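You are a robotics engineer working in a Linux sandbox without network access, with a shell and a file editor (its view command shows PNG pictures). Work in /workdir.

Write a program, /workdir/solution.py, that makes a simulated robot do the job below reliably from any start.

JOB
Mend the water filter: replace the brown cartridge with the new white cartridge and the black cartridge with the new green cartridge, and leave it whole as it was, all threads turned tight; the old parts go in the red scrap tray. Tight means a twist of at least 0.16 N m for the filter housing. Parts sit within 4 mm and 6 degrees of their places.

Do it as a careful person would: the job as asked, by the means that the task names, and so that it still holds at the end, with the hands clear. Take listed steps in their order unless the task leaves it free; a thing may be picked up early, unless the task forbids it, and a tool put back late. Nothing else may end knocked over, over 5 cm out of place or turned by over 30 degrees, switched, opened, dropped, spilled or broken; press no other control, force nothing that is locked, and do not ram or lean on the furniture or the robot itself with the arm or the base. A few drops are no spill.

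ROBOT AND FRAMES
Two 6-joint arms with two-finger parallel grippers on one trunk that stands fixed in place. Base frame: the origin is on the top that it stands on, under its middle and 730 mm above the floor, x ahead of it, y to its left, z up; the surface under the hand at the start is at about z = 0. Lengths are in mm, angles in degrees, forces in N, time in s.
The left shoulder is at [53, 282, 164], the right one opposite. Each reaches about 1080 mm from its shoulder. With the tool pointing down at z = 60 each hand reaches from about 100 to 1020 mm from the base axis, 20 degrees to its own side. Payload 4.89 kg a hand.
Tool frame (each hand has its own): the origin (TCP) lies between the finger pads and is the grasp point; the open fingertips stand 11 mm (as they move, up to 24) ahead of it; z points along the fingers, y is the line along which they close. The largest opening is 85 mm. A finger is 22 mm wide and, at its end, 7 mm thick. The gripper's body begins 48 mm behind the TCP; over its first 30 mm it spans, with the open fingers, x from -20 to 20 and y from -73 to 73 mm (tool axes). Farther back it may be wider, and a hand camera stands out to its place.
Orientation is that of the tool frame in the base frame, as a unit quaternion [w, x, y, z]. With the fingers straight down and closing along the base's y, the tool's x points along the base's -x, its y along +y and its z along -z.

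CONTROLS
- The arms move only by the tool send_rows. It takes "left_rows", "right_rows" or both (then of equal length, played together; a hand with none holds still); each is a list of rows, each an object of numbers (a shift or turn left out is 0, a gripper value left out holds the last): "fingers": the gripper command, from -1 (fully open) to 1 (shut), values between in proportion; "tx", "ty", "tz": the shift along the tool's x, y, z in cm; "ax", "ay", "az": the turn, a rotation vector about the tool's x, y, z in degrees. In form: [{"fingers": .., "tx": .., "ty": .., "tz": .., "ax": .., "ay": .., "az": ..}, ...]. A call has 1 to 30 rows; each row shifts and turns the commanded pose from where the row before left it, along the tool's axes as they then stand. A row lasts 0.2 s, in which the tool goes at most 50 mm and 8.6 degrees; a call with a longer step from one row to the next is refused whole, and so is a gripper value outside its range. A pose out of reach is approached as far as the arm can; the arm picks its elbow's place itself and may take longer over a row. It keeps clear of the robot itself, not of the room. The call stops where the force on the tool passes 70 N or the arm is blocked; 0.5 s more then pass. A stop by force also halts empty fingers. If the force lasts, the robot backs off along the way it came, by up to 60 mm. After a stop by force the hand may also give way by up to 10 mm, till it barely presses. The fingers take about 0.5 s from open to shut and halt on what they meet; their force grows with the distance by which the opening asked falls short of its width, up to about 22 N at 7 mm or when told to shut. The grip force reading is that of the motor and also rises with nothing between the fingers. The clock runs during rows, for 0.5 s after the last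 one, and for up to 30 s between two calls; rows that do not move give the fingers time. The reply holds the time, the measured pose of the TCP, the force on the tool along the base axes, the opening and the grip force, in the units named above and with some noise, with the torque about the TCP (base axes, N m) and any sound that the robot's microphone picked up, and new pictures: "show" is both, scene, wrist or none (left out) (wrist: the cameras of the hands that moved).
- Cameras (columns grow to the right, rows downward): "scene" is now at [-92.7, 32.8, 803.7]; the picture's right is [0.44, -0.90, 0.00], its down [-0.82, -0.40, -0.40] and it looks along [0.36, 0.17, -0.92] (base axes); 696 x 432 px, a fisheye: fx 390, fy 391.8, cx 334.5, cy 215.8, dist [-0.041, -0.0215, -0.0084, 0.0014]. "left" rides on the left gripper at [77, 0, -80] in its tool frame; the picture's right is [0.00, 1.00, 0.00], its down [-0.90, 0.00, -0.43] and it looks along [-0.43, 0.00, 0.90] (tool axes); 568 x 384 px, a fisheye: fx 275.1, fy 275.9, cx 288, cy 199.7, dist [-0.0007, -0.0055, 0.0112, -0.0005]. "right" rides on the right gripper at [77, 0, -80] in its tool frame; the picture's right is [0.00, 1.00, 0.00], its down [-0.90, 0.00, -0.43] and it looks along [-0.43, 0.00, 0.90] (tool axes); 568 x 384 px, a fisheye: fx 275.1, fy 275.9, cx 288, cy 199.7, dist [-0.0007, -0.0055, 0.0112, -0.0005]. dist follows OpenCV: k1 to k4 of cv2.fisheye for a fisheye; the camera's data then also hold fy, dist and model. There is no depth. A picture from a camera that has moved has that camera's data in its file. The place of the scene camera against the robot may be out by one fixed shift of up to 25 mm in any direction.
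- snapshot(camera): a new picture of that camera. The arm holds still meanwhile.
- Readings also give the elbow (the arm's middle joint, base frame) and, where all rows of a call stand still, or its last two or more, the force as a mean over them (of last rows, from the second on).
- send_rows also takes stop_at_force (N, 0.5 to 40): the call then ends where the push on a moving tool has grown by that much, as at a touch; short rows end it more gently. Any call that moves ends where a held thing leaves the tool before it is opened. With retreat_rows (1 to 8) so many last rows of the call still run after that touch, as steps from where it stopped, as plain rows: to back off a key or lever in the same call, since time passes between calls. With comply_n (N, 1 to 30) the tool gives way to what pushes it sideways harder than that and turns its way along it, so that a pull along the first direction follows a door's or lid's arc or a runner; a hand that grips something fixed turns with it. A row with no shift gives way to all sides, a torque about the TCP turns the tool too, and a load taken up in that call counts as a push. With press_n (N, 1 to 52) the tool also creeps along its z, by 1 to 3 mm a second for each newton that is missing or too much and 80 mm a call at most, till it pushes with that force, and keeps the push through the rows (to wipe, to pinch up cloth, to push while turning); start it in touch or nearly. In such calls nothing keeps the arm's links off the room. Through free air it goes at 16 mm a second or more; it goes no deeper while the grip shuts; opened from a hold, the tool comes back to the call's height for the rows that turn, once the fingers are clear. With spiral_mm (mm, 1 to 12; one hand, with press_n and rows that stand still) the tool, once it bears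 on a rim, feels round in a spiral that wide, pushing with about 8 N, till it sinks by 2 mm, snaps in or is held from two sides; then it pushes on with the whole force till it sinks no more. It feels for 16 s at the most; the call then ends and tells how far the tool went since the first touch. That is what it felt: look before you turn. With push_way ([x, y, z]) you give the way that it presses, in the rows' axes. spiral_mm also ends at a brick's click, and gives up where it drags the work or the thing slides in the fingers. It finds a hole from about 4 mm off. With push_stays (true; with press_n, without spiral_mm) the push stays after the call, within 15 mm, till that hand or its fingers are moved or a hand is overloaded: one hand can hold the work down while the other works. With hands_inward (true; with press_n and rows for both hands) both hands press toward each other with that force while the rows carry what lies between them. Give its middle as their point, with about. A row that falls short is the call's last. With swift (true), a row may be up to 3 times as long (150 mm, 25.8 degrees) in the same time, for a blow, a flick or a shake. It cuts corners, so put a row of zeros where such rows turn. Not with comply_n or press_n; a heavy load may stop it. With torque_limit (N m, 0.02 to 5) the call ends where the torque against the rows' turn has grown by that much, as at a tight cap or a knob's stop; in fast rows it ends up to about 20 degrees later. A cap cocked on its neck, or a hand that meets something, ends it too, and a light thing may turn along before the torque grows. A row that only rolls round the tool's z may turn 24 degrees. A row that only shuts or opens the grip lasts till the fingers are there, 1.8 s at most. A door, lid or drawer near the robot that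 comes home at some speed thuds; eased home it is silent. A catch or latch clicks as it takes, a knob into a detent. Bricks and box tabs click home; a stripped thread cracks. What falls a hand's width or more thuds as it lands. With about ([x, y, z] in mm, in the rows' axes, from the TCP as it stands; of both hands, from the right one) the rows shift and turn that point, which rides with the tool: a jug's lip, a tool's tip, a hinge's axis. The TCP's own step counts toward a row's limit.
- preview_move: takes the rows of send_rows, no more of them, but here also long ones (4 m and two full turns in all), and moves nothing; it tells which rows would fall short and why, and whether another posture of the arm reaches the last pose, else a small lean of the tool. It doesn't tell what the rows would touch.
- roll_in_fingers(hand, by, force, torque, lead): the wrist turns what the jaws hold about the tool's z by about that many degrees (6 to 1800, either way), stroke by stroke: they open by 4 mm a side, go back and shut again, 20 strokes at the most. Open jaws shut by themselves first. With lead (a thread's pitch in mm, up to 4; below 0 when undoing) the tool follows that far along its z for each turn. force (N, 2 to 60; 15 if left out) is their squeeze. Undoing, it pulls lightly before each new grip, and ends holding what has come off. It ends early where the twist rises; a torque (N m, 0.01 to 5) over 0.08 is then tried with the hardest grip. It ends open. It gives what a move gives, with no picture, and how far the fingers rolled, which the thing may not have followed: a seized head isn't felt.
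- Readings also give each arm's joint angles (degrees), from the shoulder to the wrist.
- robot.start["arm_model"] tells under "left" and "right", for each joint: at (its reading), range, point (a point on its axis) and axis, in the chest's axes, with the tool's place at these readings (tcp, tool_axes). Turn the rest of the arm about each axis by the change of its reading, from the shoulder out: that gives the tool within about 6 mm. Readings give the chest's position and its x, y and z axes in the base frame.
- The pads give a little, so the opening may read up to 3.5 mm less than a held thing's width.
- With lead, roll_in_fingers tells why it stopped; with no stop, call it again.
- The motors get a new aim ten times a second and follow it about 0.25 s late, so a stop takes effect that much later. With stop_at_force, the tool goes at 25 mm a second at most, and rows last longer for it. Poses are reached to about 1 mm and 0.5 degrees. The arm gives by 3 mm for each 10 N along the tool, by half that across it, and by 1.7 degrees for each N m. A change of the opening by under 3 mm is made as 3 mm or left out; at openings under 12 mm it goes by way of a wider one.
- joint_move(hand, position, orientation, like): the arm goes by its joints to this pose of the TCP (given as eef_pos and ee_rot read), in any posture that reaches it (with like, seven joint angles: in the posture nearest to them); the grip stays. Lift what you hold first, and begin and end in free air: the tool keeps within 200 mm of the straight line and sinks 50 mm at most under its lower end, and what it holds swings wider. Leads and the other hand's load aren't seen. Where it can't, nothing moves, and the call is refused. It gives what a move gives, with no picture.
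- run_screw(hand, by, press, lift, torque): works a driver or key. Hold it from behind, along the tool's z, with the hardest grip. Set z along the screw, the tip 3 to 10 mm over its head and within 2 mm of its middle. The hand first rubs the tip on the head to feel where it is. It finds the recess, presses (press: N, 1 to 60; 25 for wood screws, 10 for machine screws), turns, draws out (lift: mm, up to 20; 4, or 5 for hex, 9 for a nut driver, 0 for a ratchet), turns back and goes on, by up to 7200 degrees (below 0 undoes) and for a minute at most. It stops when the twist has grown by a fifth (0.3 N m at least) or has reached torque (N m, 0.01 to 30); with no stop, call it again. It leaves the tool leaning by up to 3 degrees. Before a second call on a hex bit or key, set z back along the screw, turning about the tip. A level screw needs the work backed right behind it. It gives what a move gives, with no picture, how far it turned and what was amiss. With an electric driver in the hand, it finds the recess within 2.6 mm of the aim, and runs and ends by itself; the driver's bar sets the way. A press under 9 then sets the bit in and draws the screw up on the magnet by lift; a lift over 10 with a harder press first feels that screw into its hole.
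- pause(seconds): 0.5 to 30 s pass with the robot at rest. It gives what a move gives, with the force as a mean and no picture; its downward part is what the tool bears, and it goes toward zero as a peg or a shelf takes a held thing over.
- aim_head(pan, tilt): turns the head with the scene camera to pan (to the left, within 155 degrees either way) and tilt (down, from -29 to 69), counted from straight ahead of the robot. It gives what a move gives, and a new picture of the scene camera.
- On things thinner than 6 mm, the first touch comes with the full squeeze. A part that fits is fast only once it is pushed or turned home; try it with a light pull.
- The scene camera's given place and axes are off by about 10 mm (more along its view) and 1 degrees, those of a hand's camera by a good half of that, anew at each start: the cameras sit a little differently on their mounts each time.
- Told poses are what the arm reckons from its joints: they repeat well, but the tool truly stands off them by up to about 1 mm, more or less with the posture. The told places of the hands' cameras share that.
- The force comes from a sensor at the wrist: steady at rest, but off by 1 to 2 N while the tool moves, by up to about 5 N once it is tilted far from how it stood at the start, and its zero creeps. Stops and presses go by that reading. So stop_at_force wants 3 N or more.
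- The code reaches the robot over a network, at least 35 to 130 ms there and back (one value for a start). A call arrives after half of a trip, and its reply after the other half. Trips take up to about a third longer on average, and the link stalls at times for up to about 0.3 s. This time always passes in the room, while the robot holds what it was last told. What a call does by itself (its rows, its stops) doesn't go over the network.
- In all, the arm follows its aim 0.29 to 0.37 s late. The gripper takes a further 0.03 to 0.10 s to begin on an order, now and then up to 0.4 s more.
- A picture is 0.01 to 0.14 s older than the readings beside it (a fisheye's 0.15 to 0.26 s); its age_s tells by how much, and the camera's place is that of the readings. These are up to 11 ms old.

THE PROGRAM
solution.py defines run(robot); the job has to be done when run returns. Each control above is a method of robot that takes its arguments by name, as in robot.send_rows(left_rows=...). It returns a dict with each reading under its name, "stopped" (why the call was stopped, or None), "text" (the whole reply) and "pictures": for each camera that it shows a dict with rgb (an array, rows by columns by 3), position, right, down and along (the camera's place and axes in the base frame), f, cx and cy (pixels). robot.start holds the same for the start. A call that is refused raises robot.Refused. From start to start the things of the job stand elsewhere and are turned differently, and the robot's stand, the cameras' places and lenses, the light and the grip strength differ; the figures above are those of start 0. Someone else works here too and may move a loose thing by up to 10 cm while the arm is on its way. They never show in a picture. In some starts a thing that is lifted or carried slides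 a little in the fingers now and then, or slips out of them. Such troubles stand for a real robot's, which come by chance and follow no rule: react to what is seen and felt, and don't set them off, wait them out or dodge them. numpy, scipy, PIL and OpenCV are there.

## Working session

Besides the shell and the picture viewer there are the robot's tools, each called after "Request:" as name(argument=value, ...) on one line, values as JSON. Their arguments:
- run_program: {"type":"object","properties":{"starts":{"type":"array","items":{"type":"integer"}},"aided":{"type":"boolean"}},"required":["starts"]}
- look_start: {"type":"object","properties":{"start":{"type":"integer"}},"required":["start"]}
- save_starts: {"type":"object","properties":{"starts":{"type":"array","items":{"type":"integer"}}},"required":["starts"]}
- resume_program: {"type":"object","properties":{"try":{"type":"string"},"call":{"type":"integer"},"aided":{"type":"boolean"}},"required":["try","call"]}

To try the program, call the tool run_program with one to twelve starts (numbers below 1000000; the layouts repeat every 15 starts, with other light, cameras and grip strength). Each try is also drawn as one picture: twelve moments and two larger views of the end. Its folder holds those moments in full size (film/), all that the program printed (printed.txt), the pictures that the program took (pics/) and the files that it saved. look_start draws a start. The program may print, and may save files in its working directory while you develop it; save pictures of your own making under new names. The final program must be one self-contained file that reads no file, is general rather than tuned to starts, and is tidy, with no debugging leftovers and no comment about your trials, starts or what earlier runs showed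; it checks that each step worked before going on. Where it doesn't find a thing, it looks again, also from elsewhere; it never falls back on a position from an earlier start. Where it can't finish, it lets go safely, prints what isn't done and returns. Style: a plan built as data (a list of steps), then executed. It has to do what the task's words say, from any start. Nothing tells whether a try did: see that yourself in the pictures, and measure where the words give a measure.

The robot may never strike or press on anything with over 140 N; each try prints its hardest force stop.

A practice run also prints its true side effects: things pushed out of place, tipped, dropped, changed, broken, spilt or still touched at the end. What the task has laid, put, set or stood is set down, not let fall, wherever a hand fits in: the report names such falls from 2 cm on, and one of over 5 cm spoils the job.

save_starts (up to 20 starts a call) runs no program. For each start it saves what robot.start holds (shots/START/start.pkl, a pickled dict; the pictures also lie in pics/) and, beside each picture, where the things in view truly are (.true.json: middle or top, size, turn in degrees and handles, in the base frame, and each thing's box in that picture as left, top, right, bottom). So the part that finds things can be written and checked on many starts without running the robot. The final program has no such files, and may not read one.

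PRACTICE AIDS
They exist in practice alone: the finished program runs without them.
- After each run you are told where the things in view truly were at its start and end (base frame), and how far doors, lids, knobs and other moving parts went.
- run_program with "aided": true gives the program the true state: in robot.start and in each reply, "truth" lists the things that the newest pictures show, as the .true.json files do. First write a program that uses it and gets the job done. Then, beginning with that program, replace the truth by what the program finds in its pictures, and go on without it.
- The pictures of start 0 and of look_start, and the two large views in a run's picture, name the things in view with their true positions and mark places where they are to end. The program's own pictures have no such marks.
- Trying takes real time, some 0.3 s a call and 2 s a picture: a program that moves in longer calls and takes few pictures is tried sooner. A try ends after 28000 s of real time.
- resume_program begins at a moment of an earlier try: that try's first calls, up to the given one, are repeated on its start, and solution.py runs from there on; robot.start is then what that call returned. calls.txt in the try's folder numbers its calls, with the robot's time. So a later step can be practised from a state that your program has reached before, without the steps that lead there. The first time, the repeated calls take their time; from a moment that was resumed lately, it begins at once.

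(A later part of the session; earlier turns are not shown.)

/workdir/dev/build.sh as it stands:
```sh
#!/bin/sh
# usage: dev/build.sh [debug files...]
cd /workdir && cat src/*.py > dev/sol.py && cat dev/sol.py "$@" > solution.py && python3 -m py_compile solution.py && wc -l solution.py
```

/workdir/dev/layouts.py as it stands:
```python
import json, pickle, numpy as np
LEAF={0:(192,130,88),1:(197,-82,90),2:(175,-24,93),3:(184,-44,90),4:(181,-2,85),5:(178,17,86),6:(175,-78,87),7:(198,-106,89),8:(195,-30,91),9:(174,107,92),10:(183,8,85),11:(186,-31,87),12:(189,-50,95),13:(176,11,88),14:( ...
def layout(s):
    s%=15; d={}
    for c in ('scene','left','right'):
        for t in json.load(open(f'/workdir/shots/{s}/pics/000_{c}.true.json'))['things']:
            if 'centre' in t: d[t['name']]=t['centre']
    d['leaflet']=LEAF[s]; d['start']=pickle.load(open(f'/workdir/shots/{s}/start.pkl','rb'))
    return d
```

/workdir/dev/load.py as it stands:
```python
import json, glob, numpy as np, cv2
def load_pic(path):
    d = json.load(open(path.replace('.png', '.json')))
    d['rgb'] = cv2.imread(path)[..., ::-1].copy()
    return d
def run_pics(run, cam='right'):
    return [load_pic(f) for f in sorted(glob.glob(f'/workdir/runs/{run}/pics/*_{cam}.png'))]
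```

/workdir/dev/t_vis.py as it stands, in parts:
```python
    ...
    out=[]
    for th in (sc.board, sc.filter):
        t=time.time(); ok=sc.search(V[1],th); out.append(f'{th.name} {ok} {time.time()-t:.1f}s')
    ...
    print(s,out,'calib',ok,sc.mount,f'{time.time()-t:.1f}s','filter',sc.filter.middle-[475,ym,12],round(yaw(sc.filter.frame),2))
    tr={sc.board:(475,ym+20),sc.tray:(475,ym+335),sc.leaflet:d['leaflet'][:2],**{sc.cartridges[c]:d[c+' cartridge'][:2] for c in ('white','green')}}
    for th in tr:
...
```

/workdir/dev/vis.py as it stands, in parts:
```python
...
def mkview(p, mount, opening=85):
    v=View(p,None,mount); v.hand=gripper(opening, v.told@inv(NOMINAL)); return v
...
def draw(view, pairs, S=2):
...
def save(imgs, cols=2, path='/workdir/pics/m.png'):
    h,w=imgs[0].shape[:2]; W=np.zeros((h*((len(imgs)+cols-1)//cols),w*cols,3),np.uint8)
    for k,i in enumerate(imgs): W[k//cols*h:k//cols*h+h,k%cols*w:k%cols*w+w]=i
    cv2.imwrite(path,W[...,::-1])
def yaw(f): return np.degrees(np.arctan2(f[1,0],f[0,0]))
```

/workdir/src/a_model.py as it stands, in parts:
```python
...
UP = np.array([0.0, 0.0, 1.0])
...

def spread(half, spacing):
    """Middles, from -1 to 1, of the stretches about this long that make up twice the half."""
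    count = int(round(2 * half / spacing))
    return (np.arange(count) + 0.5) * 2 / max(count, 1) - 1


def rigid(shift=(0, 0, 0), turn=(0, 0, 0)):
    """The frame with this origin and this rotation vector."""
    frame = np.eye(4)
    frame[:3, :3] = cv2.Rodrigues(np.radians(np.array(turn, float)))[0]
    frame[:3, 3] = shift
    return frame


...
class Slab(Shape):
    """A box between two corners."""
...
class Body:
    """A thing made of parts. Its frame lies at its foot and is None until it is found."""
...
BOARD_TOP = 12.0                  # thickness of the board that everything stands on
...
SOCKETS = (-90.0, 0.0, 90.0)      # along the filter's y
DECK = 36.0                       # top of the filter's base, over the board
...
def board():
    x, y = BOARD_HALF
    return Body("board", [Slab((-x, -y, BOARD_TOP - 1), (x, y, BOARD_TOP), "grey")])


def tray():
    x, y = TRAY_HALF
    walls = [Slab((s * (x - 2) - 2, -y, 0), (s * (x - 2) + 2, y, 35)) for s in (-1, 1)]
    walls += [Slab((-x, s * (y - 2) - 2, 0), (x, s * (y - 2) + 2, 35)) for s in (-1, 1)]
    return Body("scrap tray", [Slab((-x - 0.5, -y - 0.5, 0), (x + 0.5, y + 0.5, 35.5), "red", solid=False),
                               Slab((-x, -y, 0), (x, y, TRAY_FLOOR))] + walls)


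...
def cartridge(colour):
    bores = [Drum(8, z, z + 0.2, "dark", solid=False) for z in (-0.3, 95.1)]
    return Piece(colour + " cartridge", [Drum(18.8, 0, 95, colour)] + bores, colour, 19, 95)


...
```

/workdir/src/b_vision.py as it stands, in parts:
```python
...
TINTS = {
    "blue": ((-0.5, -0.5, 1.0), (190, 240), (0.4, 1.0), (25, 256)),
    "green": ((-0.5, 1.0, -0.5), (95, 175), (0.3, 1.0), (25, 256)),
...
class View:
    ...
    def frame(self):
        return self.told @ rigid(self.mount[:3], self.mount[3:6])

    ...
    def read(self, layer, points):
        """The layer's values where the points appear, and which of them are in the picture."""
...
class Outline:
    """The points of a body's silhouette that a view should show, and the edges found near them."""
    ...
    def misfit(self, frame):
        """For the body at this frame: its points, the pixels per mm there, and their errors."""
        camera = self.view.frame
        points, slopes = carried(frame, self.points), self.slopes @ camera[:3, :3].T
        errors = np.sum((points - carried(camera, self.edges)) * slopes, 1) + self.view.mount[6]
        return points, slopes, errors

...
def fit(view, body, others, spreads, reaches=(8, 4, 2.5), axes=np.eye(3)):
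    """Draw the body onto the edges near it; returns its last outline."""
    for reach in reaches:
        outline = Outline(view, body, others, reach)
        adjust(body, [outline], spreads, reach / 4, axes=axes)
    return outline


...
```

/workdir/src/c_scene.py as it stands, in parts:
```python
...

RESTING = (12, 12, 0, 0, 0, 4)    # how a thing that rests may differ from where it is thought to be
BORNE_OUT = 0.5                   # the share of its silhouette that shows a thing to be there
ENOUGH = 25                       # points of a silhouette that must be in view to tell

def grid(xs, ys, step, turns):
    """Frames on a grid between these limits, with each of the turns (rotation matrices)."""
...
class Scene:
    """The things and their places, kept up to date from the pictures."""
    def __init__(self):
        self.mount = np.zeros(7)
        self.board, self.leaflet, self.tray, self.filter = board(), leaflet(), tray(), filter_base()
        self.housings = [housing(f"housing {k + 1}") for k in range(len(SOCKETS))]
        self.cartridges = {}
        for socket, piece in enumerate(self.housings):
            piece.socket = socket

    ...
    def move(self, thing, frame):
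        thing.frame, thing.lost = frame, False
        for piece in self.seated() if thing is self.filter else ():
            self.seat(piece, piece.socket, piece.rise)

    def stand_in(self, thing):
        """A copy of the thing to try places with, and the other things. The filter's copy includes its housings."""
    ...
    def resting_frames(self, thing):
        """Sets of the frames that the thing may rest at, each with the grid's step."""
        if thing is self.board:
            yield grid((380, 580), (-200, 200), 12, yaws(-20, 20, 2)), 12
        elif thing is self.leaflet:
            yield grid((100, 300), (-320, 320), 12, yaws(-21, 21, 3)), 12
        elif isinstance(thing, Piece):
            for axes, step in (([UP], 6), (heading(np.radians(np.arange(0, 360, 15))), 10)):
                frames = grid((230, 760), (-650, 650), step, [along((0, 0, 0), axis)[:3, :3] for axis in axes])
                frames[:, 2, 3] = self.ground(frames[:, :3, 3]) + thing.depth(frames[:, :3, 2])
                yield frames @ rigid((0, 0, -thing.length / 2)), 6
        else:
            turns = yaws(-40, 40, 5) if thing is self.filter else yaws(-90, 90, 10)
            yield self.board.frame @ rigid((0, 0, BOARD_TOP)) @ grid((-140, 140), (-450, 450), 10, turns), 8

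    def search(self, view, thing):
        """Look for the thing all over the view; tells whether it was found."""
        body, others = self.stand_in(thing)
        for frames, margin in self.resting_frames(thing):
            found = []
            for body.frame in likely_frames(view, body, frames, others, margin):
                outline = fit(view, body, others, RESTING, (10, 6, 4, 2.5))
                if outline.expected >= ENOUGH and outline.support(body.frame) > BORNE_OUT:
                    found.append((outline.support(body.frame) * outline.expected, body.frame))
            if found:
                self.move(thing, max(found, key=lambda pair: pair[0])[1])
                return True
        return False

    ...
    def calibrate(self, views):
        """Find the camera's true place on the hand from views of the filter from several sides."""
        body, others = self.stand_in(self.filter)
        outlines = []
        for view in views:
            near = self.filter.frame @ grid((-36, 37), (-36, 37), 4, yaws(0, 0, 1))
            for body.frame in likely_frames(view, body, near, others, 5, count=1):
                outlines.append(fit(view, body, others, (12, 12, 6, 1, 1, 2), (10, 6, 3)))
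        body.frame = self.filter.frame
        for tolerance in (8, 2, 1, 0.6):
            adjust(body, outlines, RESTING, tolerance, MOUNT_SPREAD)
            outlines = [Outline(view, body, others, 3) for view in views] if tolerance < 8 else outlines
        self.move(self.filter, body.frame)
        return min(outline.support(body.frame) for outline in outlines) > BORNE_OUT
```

View /workdir/pics/m.png

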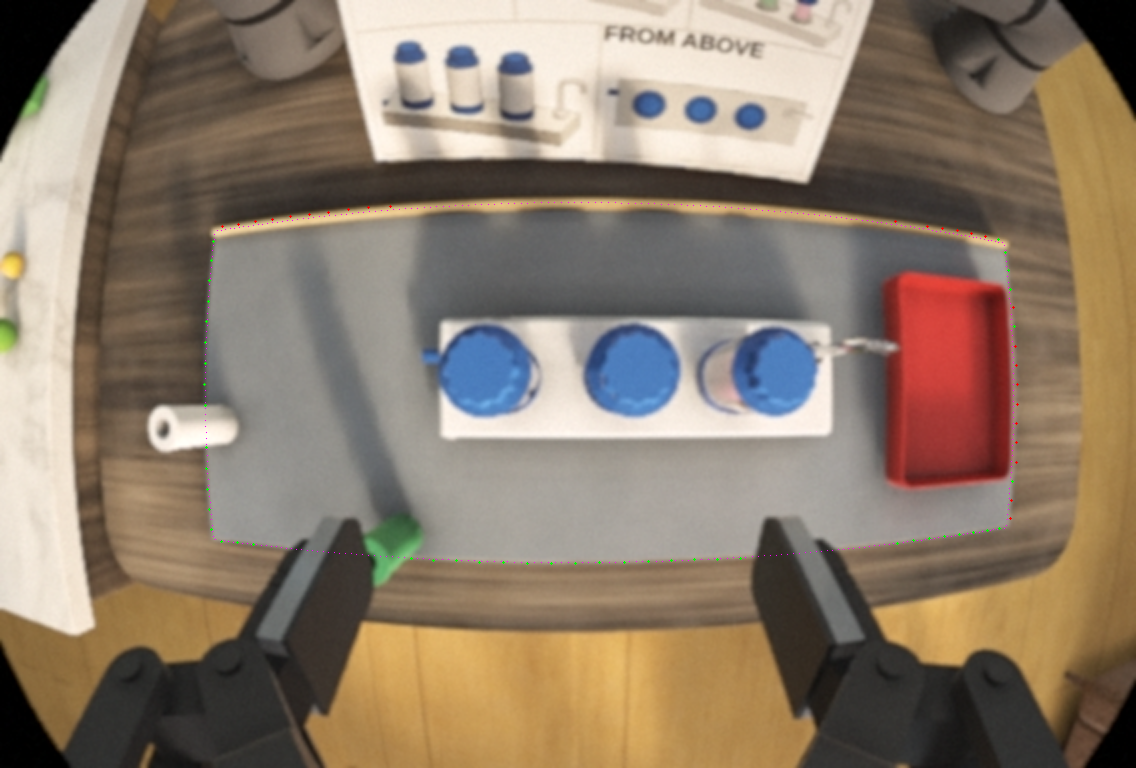

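```bash
cd /workdir && python3 - <<'E'
s=open('/workdir/src/a_model.py').read()
s=s.replace('''    return Body("board", [Slab((-x, -y, BOARD_TOP - 1), (x, y, BOARD_TOP), "grey")])''','''    return Body("board", [Slab((-x, -y, BOARD_TOP - 1), (x, y, BOARD_TOP), "grey"),
                          Slab((-x - 6, -y, 0), (-x + 8, y, 20))])''')
open('/workdir/src/a_model.py','w').write(s)
s=open('/workdir/src/c_scene.py').read()
s=s.replace('''RESTING = (12, 12, 0, 0, 0, 4)    # how a thing that rests may differ from where it is thought to be
''','''RESTING = (12, 12, 0, 0, 0, 4)    # how a thing that rests may differ from where it is thought to be
ROUGHLY = (12, 12, 8, 1, 1, 4)    # and how it may seem to, before the camera is calibrated
''')
s=s.replace("        self.mount = np.zeros(7)\n","        self.mount, self.spreads = np.zeros(7), ROUGHLY\n")
s=s.replace("fit(view, body, others, RESTING","fit(view, body, others, self.spreads")
s=s.replace("(12, 12, 6, 1, 1, 2)","ROUGHLY")
s=s.replace('''            yield self.board.frame @ rigid((0, 0, BOARD_TOP)) @ grid((-140, 140), (-450, 450), 10, turns), 8''','''            yield rigid((0, 0, BOARD_TOP)) @ grid((330, 630), (-500, 520), 10, turns), 8''')
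s=s.replace('''        body.frame = self.filter.frame
        for tol''','''        x, y, _ = self.filter.middle
        body.frame = rigid((x, y, BOARD_TOP), UP * bearing(self.filter.frame[:3, 0]))
        for tol''')
s=s.replace('''        self.move(self.filter, body.frame)
        return min''','''        self.move(self.filter, body.frame)
        self.spreads = RESTING
        return min''')
open('/workdir/src/c_scene.py','w').write(s)
s=open('/workdir/src/a_model.py').read()
s=s.replace('''def spread(half''','''def bearing(vector):
    return np.degrees(np.arctan2(vector[1], vector[0]))


def spread(half''')
open('/workdir/src/a_model.py','w').write(s)
s=open('/workdir/dev/t_vis.py').read()
s=s.replace("for th in (sc.board, sc.filter):","for th in (sc.filter,sc.leaflet):")
s=s.replace("tr={sc.board:(475,ym+20),sc.tray:(475,ym+335),sc.leaflet:d['leaflet'][:2],**{sc.cartridges[c]:d[c+' cartridge'][:2] for c in ('white','green')}}","tr={sc.tray:(475,ym+335),sc.leaflet:d['leaflet'][:2],sc.board:(475,ym+20),**{sc.cartridges[c]:d[c+' cartridge'][:2] for c in ('white','green')}}")
open('/workdir/dev/t_vis.py','w').write(s)
E
dev/build.sh && cd dev && python3 t_vis.py 6
```

```text
729 solution.py
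6 ['filter True 1.8s', 'leaflet True 0.5s'] calib True [ 2.87 -0.47  1.89  0.63  0.33  0.13 -0.37] 0.9s filter [-0.09  0.06  0.  ] 0.22
    scrap tray True 0.7s [-0.72  5.2 ] 0.6 75:0.90(5.2) 100:0.73(5.3) 75:0.89(5.6) 92:0.85(4.4) - 104:0.90(4.3) 40:0.86(7.9) 101:0.89(4.3) -
    leaflet True 0.7s [-1.36  3.93] -2.4 59:0.77(2.6) 75:0.74(4.2) 84:0.42(14.1) - 50:0.48(8.3) 27:0.53(17.0) 41:0.44(11.8) 32:0.34(14.5) 50:0.46(6.3)
    board True 1.7s [1.29 1.14] 0.1 54:0.83(0.4) 48:0.83(1.7) - 48:0.83(0.6) 46:0.80(1.6) 57:0.85(0.6) 26:0.77(1.4) 42:0.70(2.6) 44:0.82(0.8)
    white cartridge True 0.9s [1.02 0.71] 0.0 64:0.91(1.1) 57:0.89(1.2) 26:0.77(1.4) 41:0.85(1.7) - 67:0.86(1.3) - 26:0.77(1.9) 64:0.87(0.5)
    green cartridge True 0.9s [0.48 1.22] 0.0 64:0.93(0.9) 37:0.88(1.3) - - 72:0.94(1.9) 62:0.93(1.0) 94:0.95(1.3) 76:0.91(1.4) 65:0.91(0.6)
    filter 289:0.66(0.8) 306:0.72(0.3) 315:0.61(0.9) 384:0.56(0.1) 290:0.74(0.1) 334:0.57(0.5) 304:0.75(0.0) 376:0.52(0.1) 238:0.62(0.9)
```

View /workdir/pics/m.png

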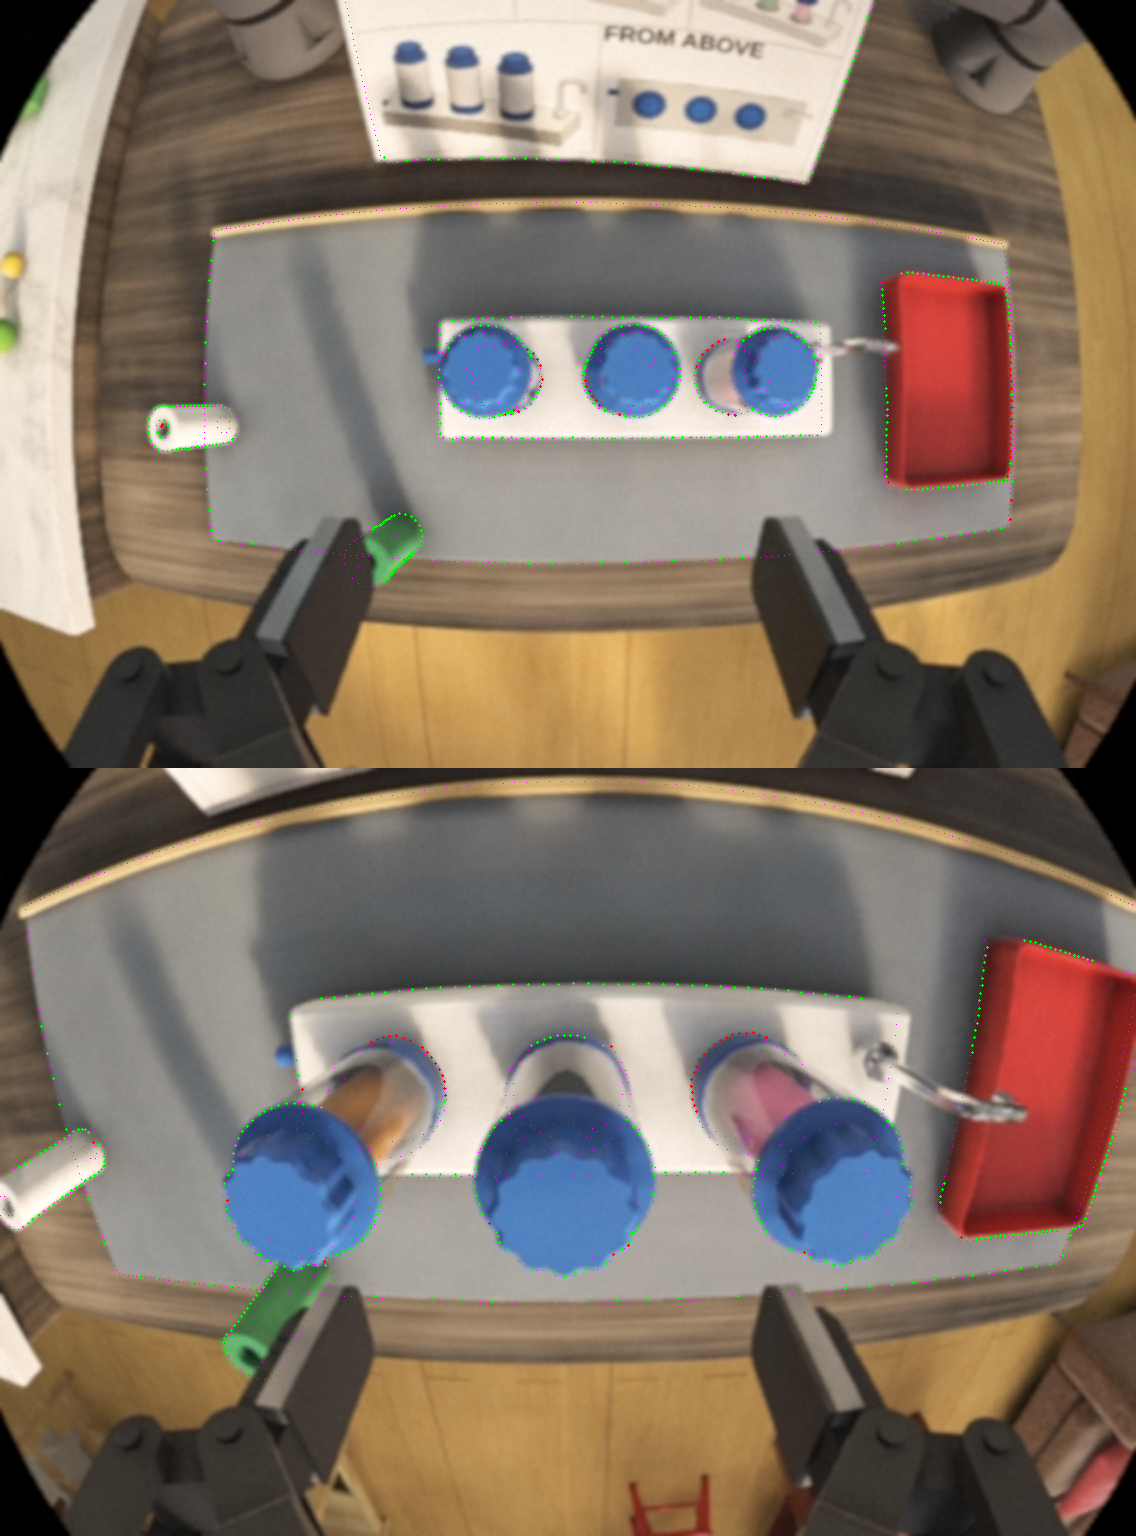

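```bash
cd /workdir/dev && cat > t1.py <<'E'
from vis import *
ims=[]
for s,vi,(x,y) in ((6,3,(190,150)),(0,3,(190,150)),(5,7,(370,180)),(9,2,(230,230)),(0,6,(280,230)),(13,4,(270,190))):
    P=run_pics(f'008_start{s}'); sc=Scene(); V=[mkview(p,sc.mount) for p in P]
    sc.search(V[1],sc.filter); sc.calibrate([V[i] for i in (1,3,4,6,7)])
    im=draw(V[vi],[sc.stand_in(sc.filter)],5); ims.append(im[(y-50)*5:(y+50)*5,(x-55)*5:(x+55)*5])
save(ims,3)
for t in json.load(open('/workdir/shots/0/pics/000_scene.true.json'))['things']: print(t)
E
python3 t1.py
```

```text
{'name': 'white cartridge', 'centre': [592.0, -331.0, 60.0], 'size': [38.0, 36.0, 95.0], 'yaw': -174.0, 'tilt': 0, 'foot_top_z': [12.0, 107.0], 'box': [551, 152, 580, 185]}
{'name': 'green cartridge', 'centre': [461.0, -173.0, 60.0], 'size': [38.0, 36.0, 95.0], 'yaw': -120.0, 'tilt': 0, 'foot_top_z': [12.0, 107.0], 'box': [492, 165, 520, 200]}
{'name': 'pink cartridge', 'centre': [475.0, 125.0, 96.0], 'size': [38.0, 36.0, 95.0], 'yaw': 90.0, 'tilt': 0, 'foot_top_z': [48.0, 143.0], 'box': [388, 113, 409, 138]}
{'name': 'filter housing', 'centre': [475.0, -55.0, 111.0], 'size': [58.0, 58.0, 126.0], 'yaw': 90.0, 'tilt': 0, 'foot_top_z': [48.0, 174.0], 'box': [450, 122, 489, 172]}
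{'name': 'filter housing', 'centre': [475.0, 35.0, 111.0], 'size': [58.0, 58.0, 126.0], 'yaw': 90.0, 'tilt': 0, 'foot_top_z': [48.0, 174.0], 'box': [418, 107, 453, 157]}
{'name': 'filter housing', 'centre': [475.0, 125.0, 111.0], 'size': [58.0, 58.0, 126.0], 'yaw': 90.0, 'tilt': 0, 'foot_top_z': [48.0, 174.0], 'box': [383, 92, 416, 143]}
{'name': 'brown cartridge', 'centre': [475.0, -55.0, 96.0], 'size': [38.0, 36.0, 95.0], 'yaw': 90.0, 'tilt': 0, 'foot_top_z': [48.0, 143.0], 'box': [455, 139, 477, 166]}
{'name': 'black cartridge', 'centre': [475.0, 35.0, 96.0], 'size': [38.0, 36.0, 95.0], 'yaw': 90.0, 'tilt': 0, 'foot_top_z': [48.0, 143.0], 'box': [422, 125, 443, 152]}
{'name': 'purifier scrap', 'top': [475.0, 370.0, 16.0], 'size': [144.0, 194.0], 'yaw': 90.0}
{'name': 'red scrap tray', 'centre': [475.0, 370.0, 30.0], 'size': [150.0, 200.0, 35.0], 'yaw': 90.0, 'tilt': 0, 'foot_top_z': [12.0, 47.0], 'box': [265, 69, 350, 144]}
{'name': 'water filter base', 'centre': [475.0, 56.0, 75.0], 'size': [367.0, 96.0, 126.0], 'yaw': 90.0, 'tilt': 0, 'foot_top_z': [12.0, 138.0], 'box': [351, 99, 488, 191]}
{'name': 'grey board', 'centre': [475.0, 55.0, 10.0], 'size': [860.0, 320.0, 20.0], 'yaw': 90.0, 'tilt': 0, 'foot_top_z': [0.0, 20.0], 'box': [252, 62, 570, 282]}
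```

View /workdir/pics/m.png

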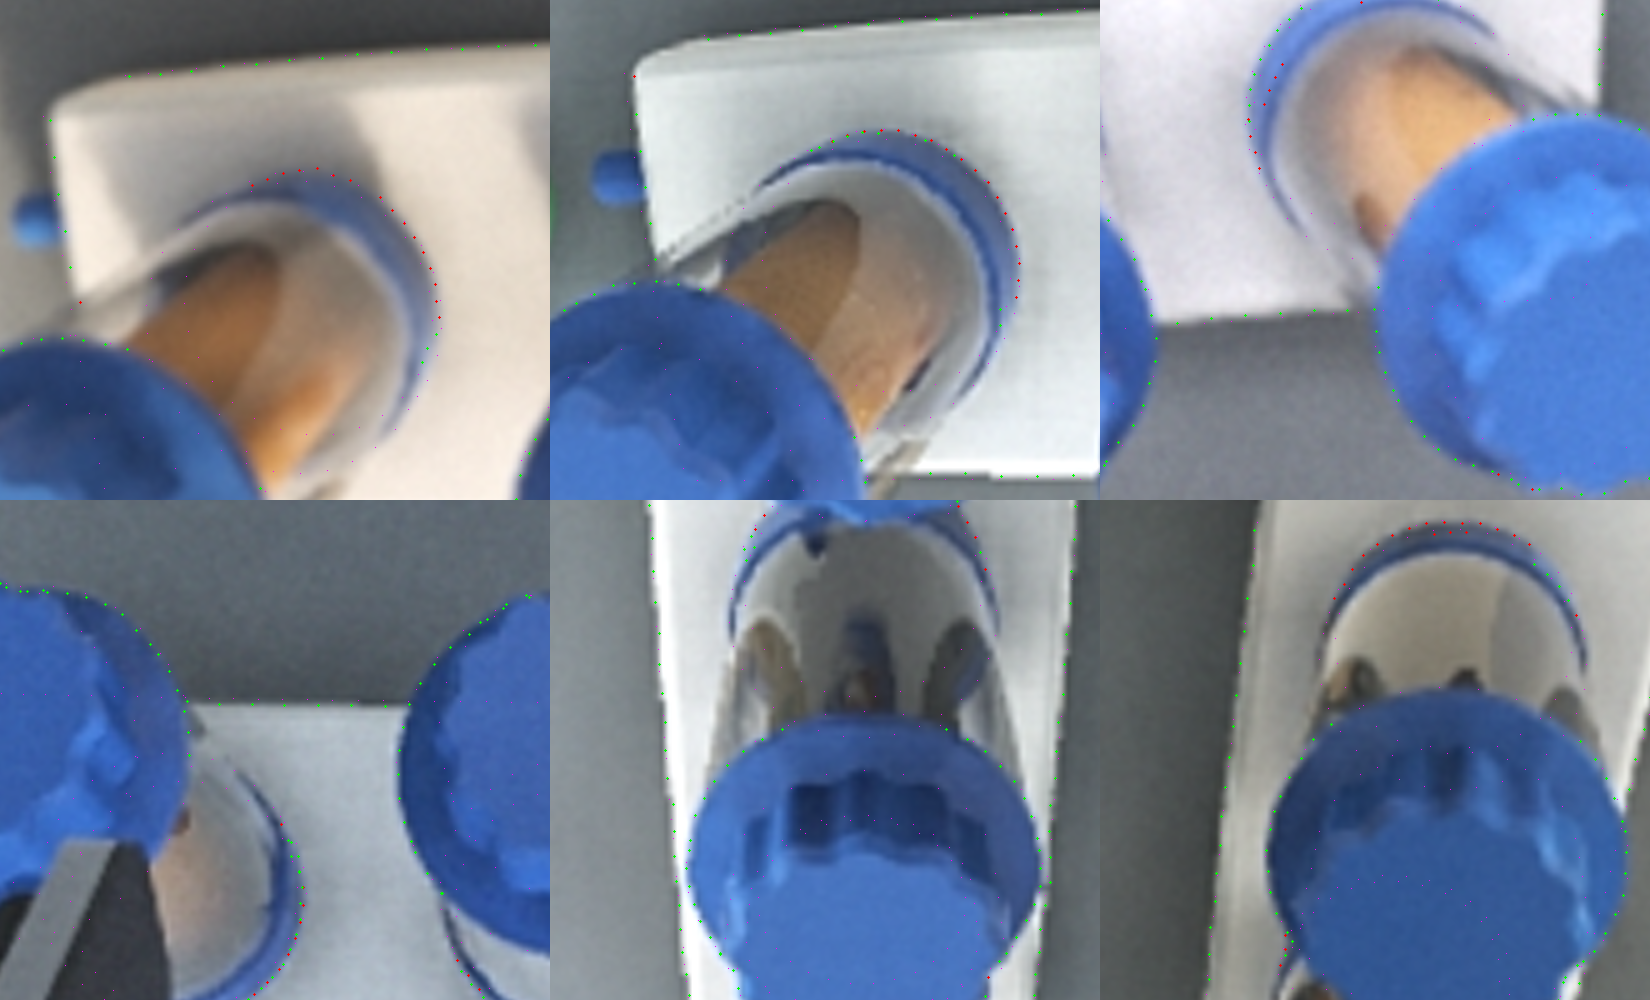

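```bash
cd /workdir && sed -i 's/"blue": ((-0.5, -0.5, 1.0), (190, 240), (0.4, 1.0)/"blue": ((-0.5, -0.5, 1.0), (190, 250), (0.22, 1.0)/' src/b_vision.py && dev/build.sh && cd dev && cat > t1.py <<'E'
from vis import *
from layouts import layout
import collections
R=collections.defaultdict(list)
for s in (0,5,9,13,4,10,11):
    P=run_pics(f'008_start{s}'); sc=Scene(); V=[mkview(p,sc.mount) for p in P]; d=layout(s); ym=d['black cartridge'][1]
    sc.search(V[1],sc.filter); ok=sc.calibrate([V[i] for i in (1,3,4,6,7)])
    print(s,ok,sc.mount,sc.filter.middle-[475,ym,12],round(yaw(sc.filter.frame),2))
    sc.tray.frame=rigid((475,ym+335,12))
    for c in ('white','green'): sc.cartridges[c]=cartridge(c); sc.cartridges[c].frame=rigid((*d[c+' cartridge'][:2],12))
    for v in V:
        for th in (sc.filter,sc.tray,*sc.cartridges.values()):
            b,o=sc.stand_in(th); ol=Outline(v,b,o,4); p,sl,e=ol.misfit(b.frame); mm=-e/norm(sl,axis=1)
            for q,m,ee in zip(ol.points,mm,e):
                if th is sc.filter:
                    r=min(np.hypot(q[0],q[1]-y) for y in SOCKETS)
                    key=('drum',round(r,1),round(q[2]-DECK,1) if round(q[2]-DECK,1) in (1,0,16,103,107.4,126) else 'flank') if r<30 else ('deck',round(q[2]),'x' if abs(q[0])>47.9 else np.sign(q[1]))
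                elif th is sc.tray: key=('tray',round(q[2]),('x',np.sign(q[0])) if abs(q[0])>100 else ('y',np.sign(q[1])))
                else: key=(th.name,round(np.hypot(q[0],q[1])),round(q[2]) if round(q[2]) in (0,95) else 'flank')
                R[key].append((m,-ee))
for k in sorted(R,key=str):
    a=np.array(R[k]); print(k,len(a),'mm out',np.percentile(a[:,0],[25,50,75]),'px',np.percentile(a[:,1],[25,50,75]))
E
python3 t1.py
```

```text
729 solution.py
0 True [-0.24  3.99 -0.64 -0.17 -0.02  0.08 -0.28] [0.24 0.28 0.  ] -0.22
5 True [  2.09  -0.81 -12.11   0.38  -0.15  -0.5   -0.31] [-0.09  0.04  0.  ] 0.08
9 True [ -4.57  -0.81 -10.99  -0.58   0.38  -0.31  -0.2 ] [0.26 0.24 0.  ] 0.07
13 True [ 0.8  -2.39 -7.18  0.17 -0.08  0.06 -0.34] [ 0.4  -0.29  0.  ] 0.24
4 True [ 3.08  6.04  4.17  0.44  0.11  0.18 -0.41] [0.42 0.14 0.  ] 0.02
10 True [  4.95  -5.77 -17.21  -0.46  -0.05  -0.13  -0.29] [0.41 0.47 0.  ] -0.06
11 True [-5.71 -6.04 -6.03 -0.23  0.06  0.15 -0.41] [-0.7   0.52  0.  ] 0.05
('deck', 0, 'x') 1047 mm out [-0.61 -0.22  0.12] px [-0.51 -0.18  0.09]
('deck', 0, np.float64(-1.0)) 157 mm out [-2.97 -1.49 -0.33] px [-1.76 -0.87 -0.18]
('deck', 36, 'x') 2870 mm out [-0.25  0.11  0.62] px [-0.18  0.08  0.39]
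('deck', 36, np.float64(-1.0)) 318 mm out [-1.04 -0.65 -0.22] px [-0.82 -0.51 -0.17]
('deck', 36, np.float64(1.0)) 36 mm out [5.62 6.79 7.62] px [3.39 3.58 3.89]
('drum', np.float64(20.8), 'flank') 48 mm out [1.34 1.61 2.14] px [1.37 1.52 1.86]
('drum', np.float64(20.8), np.float64(126.0)) 1909 mm out [-0.36  0.1   0.52] px [-0.43  0.12  0.61]
('drum', np.float64(27.0), np.float64(0.0)) 2172 mm out [1.44 1.86 2.17] px [1.05 1.52 1.86]
('drum', np.float64(27.0), np.float64(1.0)) 224 mm out [2.24 2.86 3.61] px [1.44 1.91 2.34]
('drum', np.float64(28.6), 'flank') 323 mm out [-0.15  0.01  0.23] px [-0.17  0.01  0.23]
('drum', np.float64(28.6), np.float64(103.0)) 1751 mm out [-0.36 -0.13  0.09] px [-0.4  -0.15  0.1 ]
('drum', np.float64(28.6), np.float64(107.4)) 3186 mm out [-0.22 -0.02  0.19] px [-0.24 -0.03  0.22]
('drum', np.float64(29.2), 'flank') 660 mm out [0.2  0.52 0.79] px [0.17 0.48 0.71]
('drum', np.float64(29.2), np.float64(1.0)) 2329 mm out [-0.63 -0.2   0.14] px [-0.54 -0.18  0.12]
('drum', np.float64(29.2), np.float64(16.0)) 352 mm out [-0.82  0.32  0.9 ] px [-0.6   0.26  0.78]
('green cartridge', 19, 'flank') 2057 mm out [-0.58 -0.05  0.42] px [-0.43 -0.03  0.29]
('green cartridge', 19, 0) 581 mm out [-0.76 -0.22  0.29] px [-0.5  -0.14  0.18]
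('green cartridge', 19, 95) 665 mm out [-0.19  0.26  0.68] px [-0.15  0.19  0.54]
('green cartridge', 8, 95) 514 mm out [0.4  0.97 1.42] px [0.31 0.75 1.15]
('tray', 0, ('y', np.float64(-1.0))) 829 mm out [-5.1  -4.55 -4.11] px [-2.96 -2.59 -2.27]
('tray', 36, ('x', np.float64(-1.0))) 899 mm out [-0.85  0.05  0.65] px [-0.47  0.03  0.34]
('tray', 36, ('x', np.float64(1.0))) 900 mm out [-0.52  0.12  1.11] px [-0.27  0.07  0.58]
('tray', 36, ('y', np.float64(1.0))) 1132 mm out [0.56 1.14 1.78] px [0.28 0.57 0.88]
('white cartridge', 19, 'flank') 1699 mm out [-0.22  0.34  0.86] px [-0.15  0.23  0.55]
('white cartridge', 19, 0) 485 mm out [-0.42  0.28  0.83] px [-0.24  0.18  0.5 ]
('white cartridge', 19, 95) 545 mm out [-0.01  0.4   0.79] px [-0.01  0.28  0.6 ]
('white cartridge', 8, 95) 438 mm out [-0.2   0.55  1.15] px [-0.13  0.41  0.83]
```

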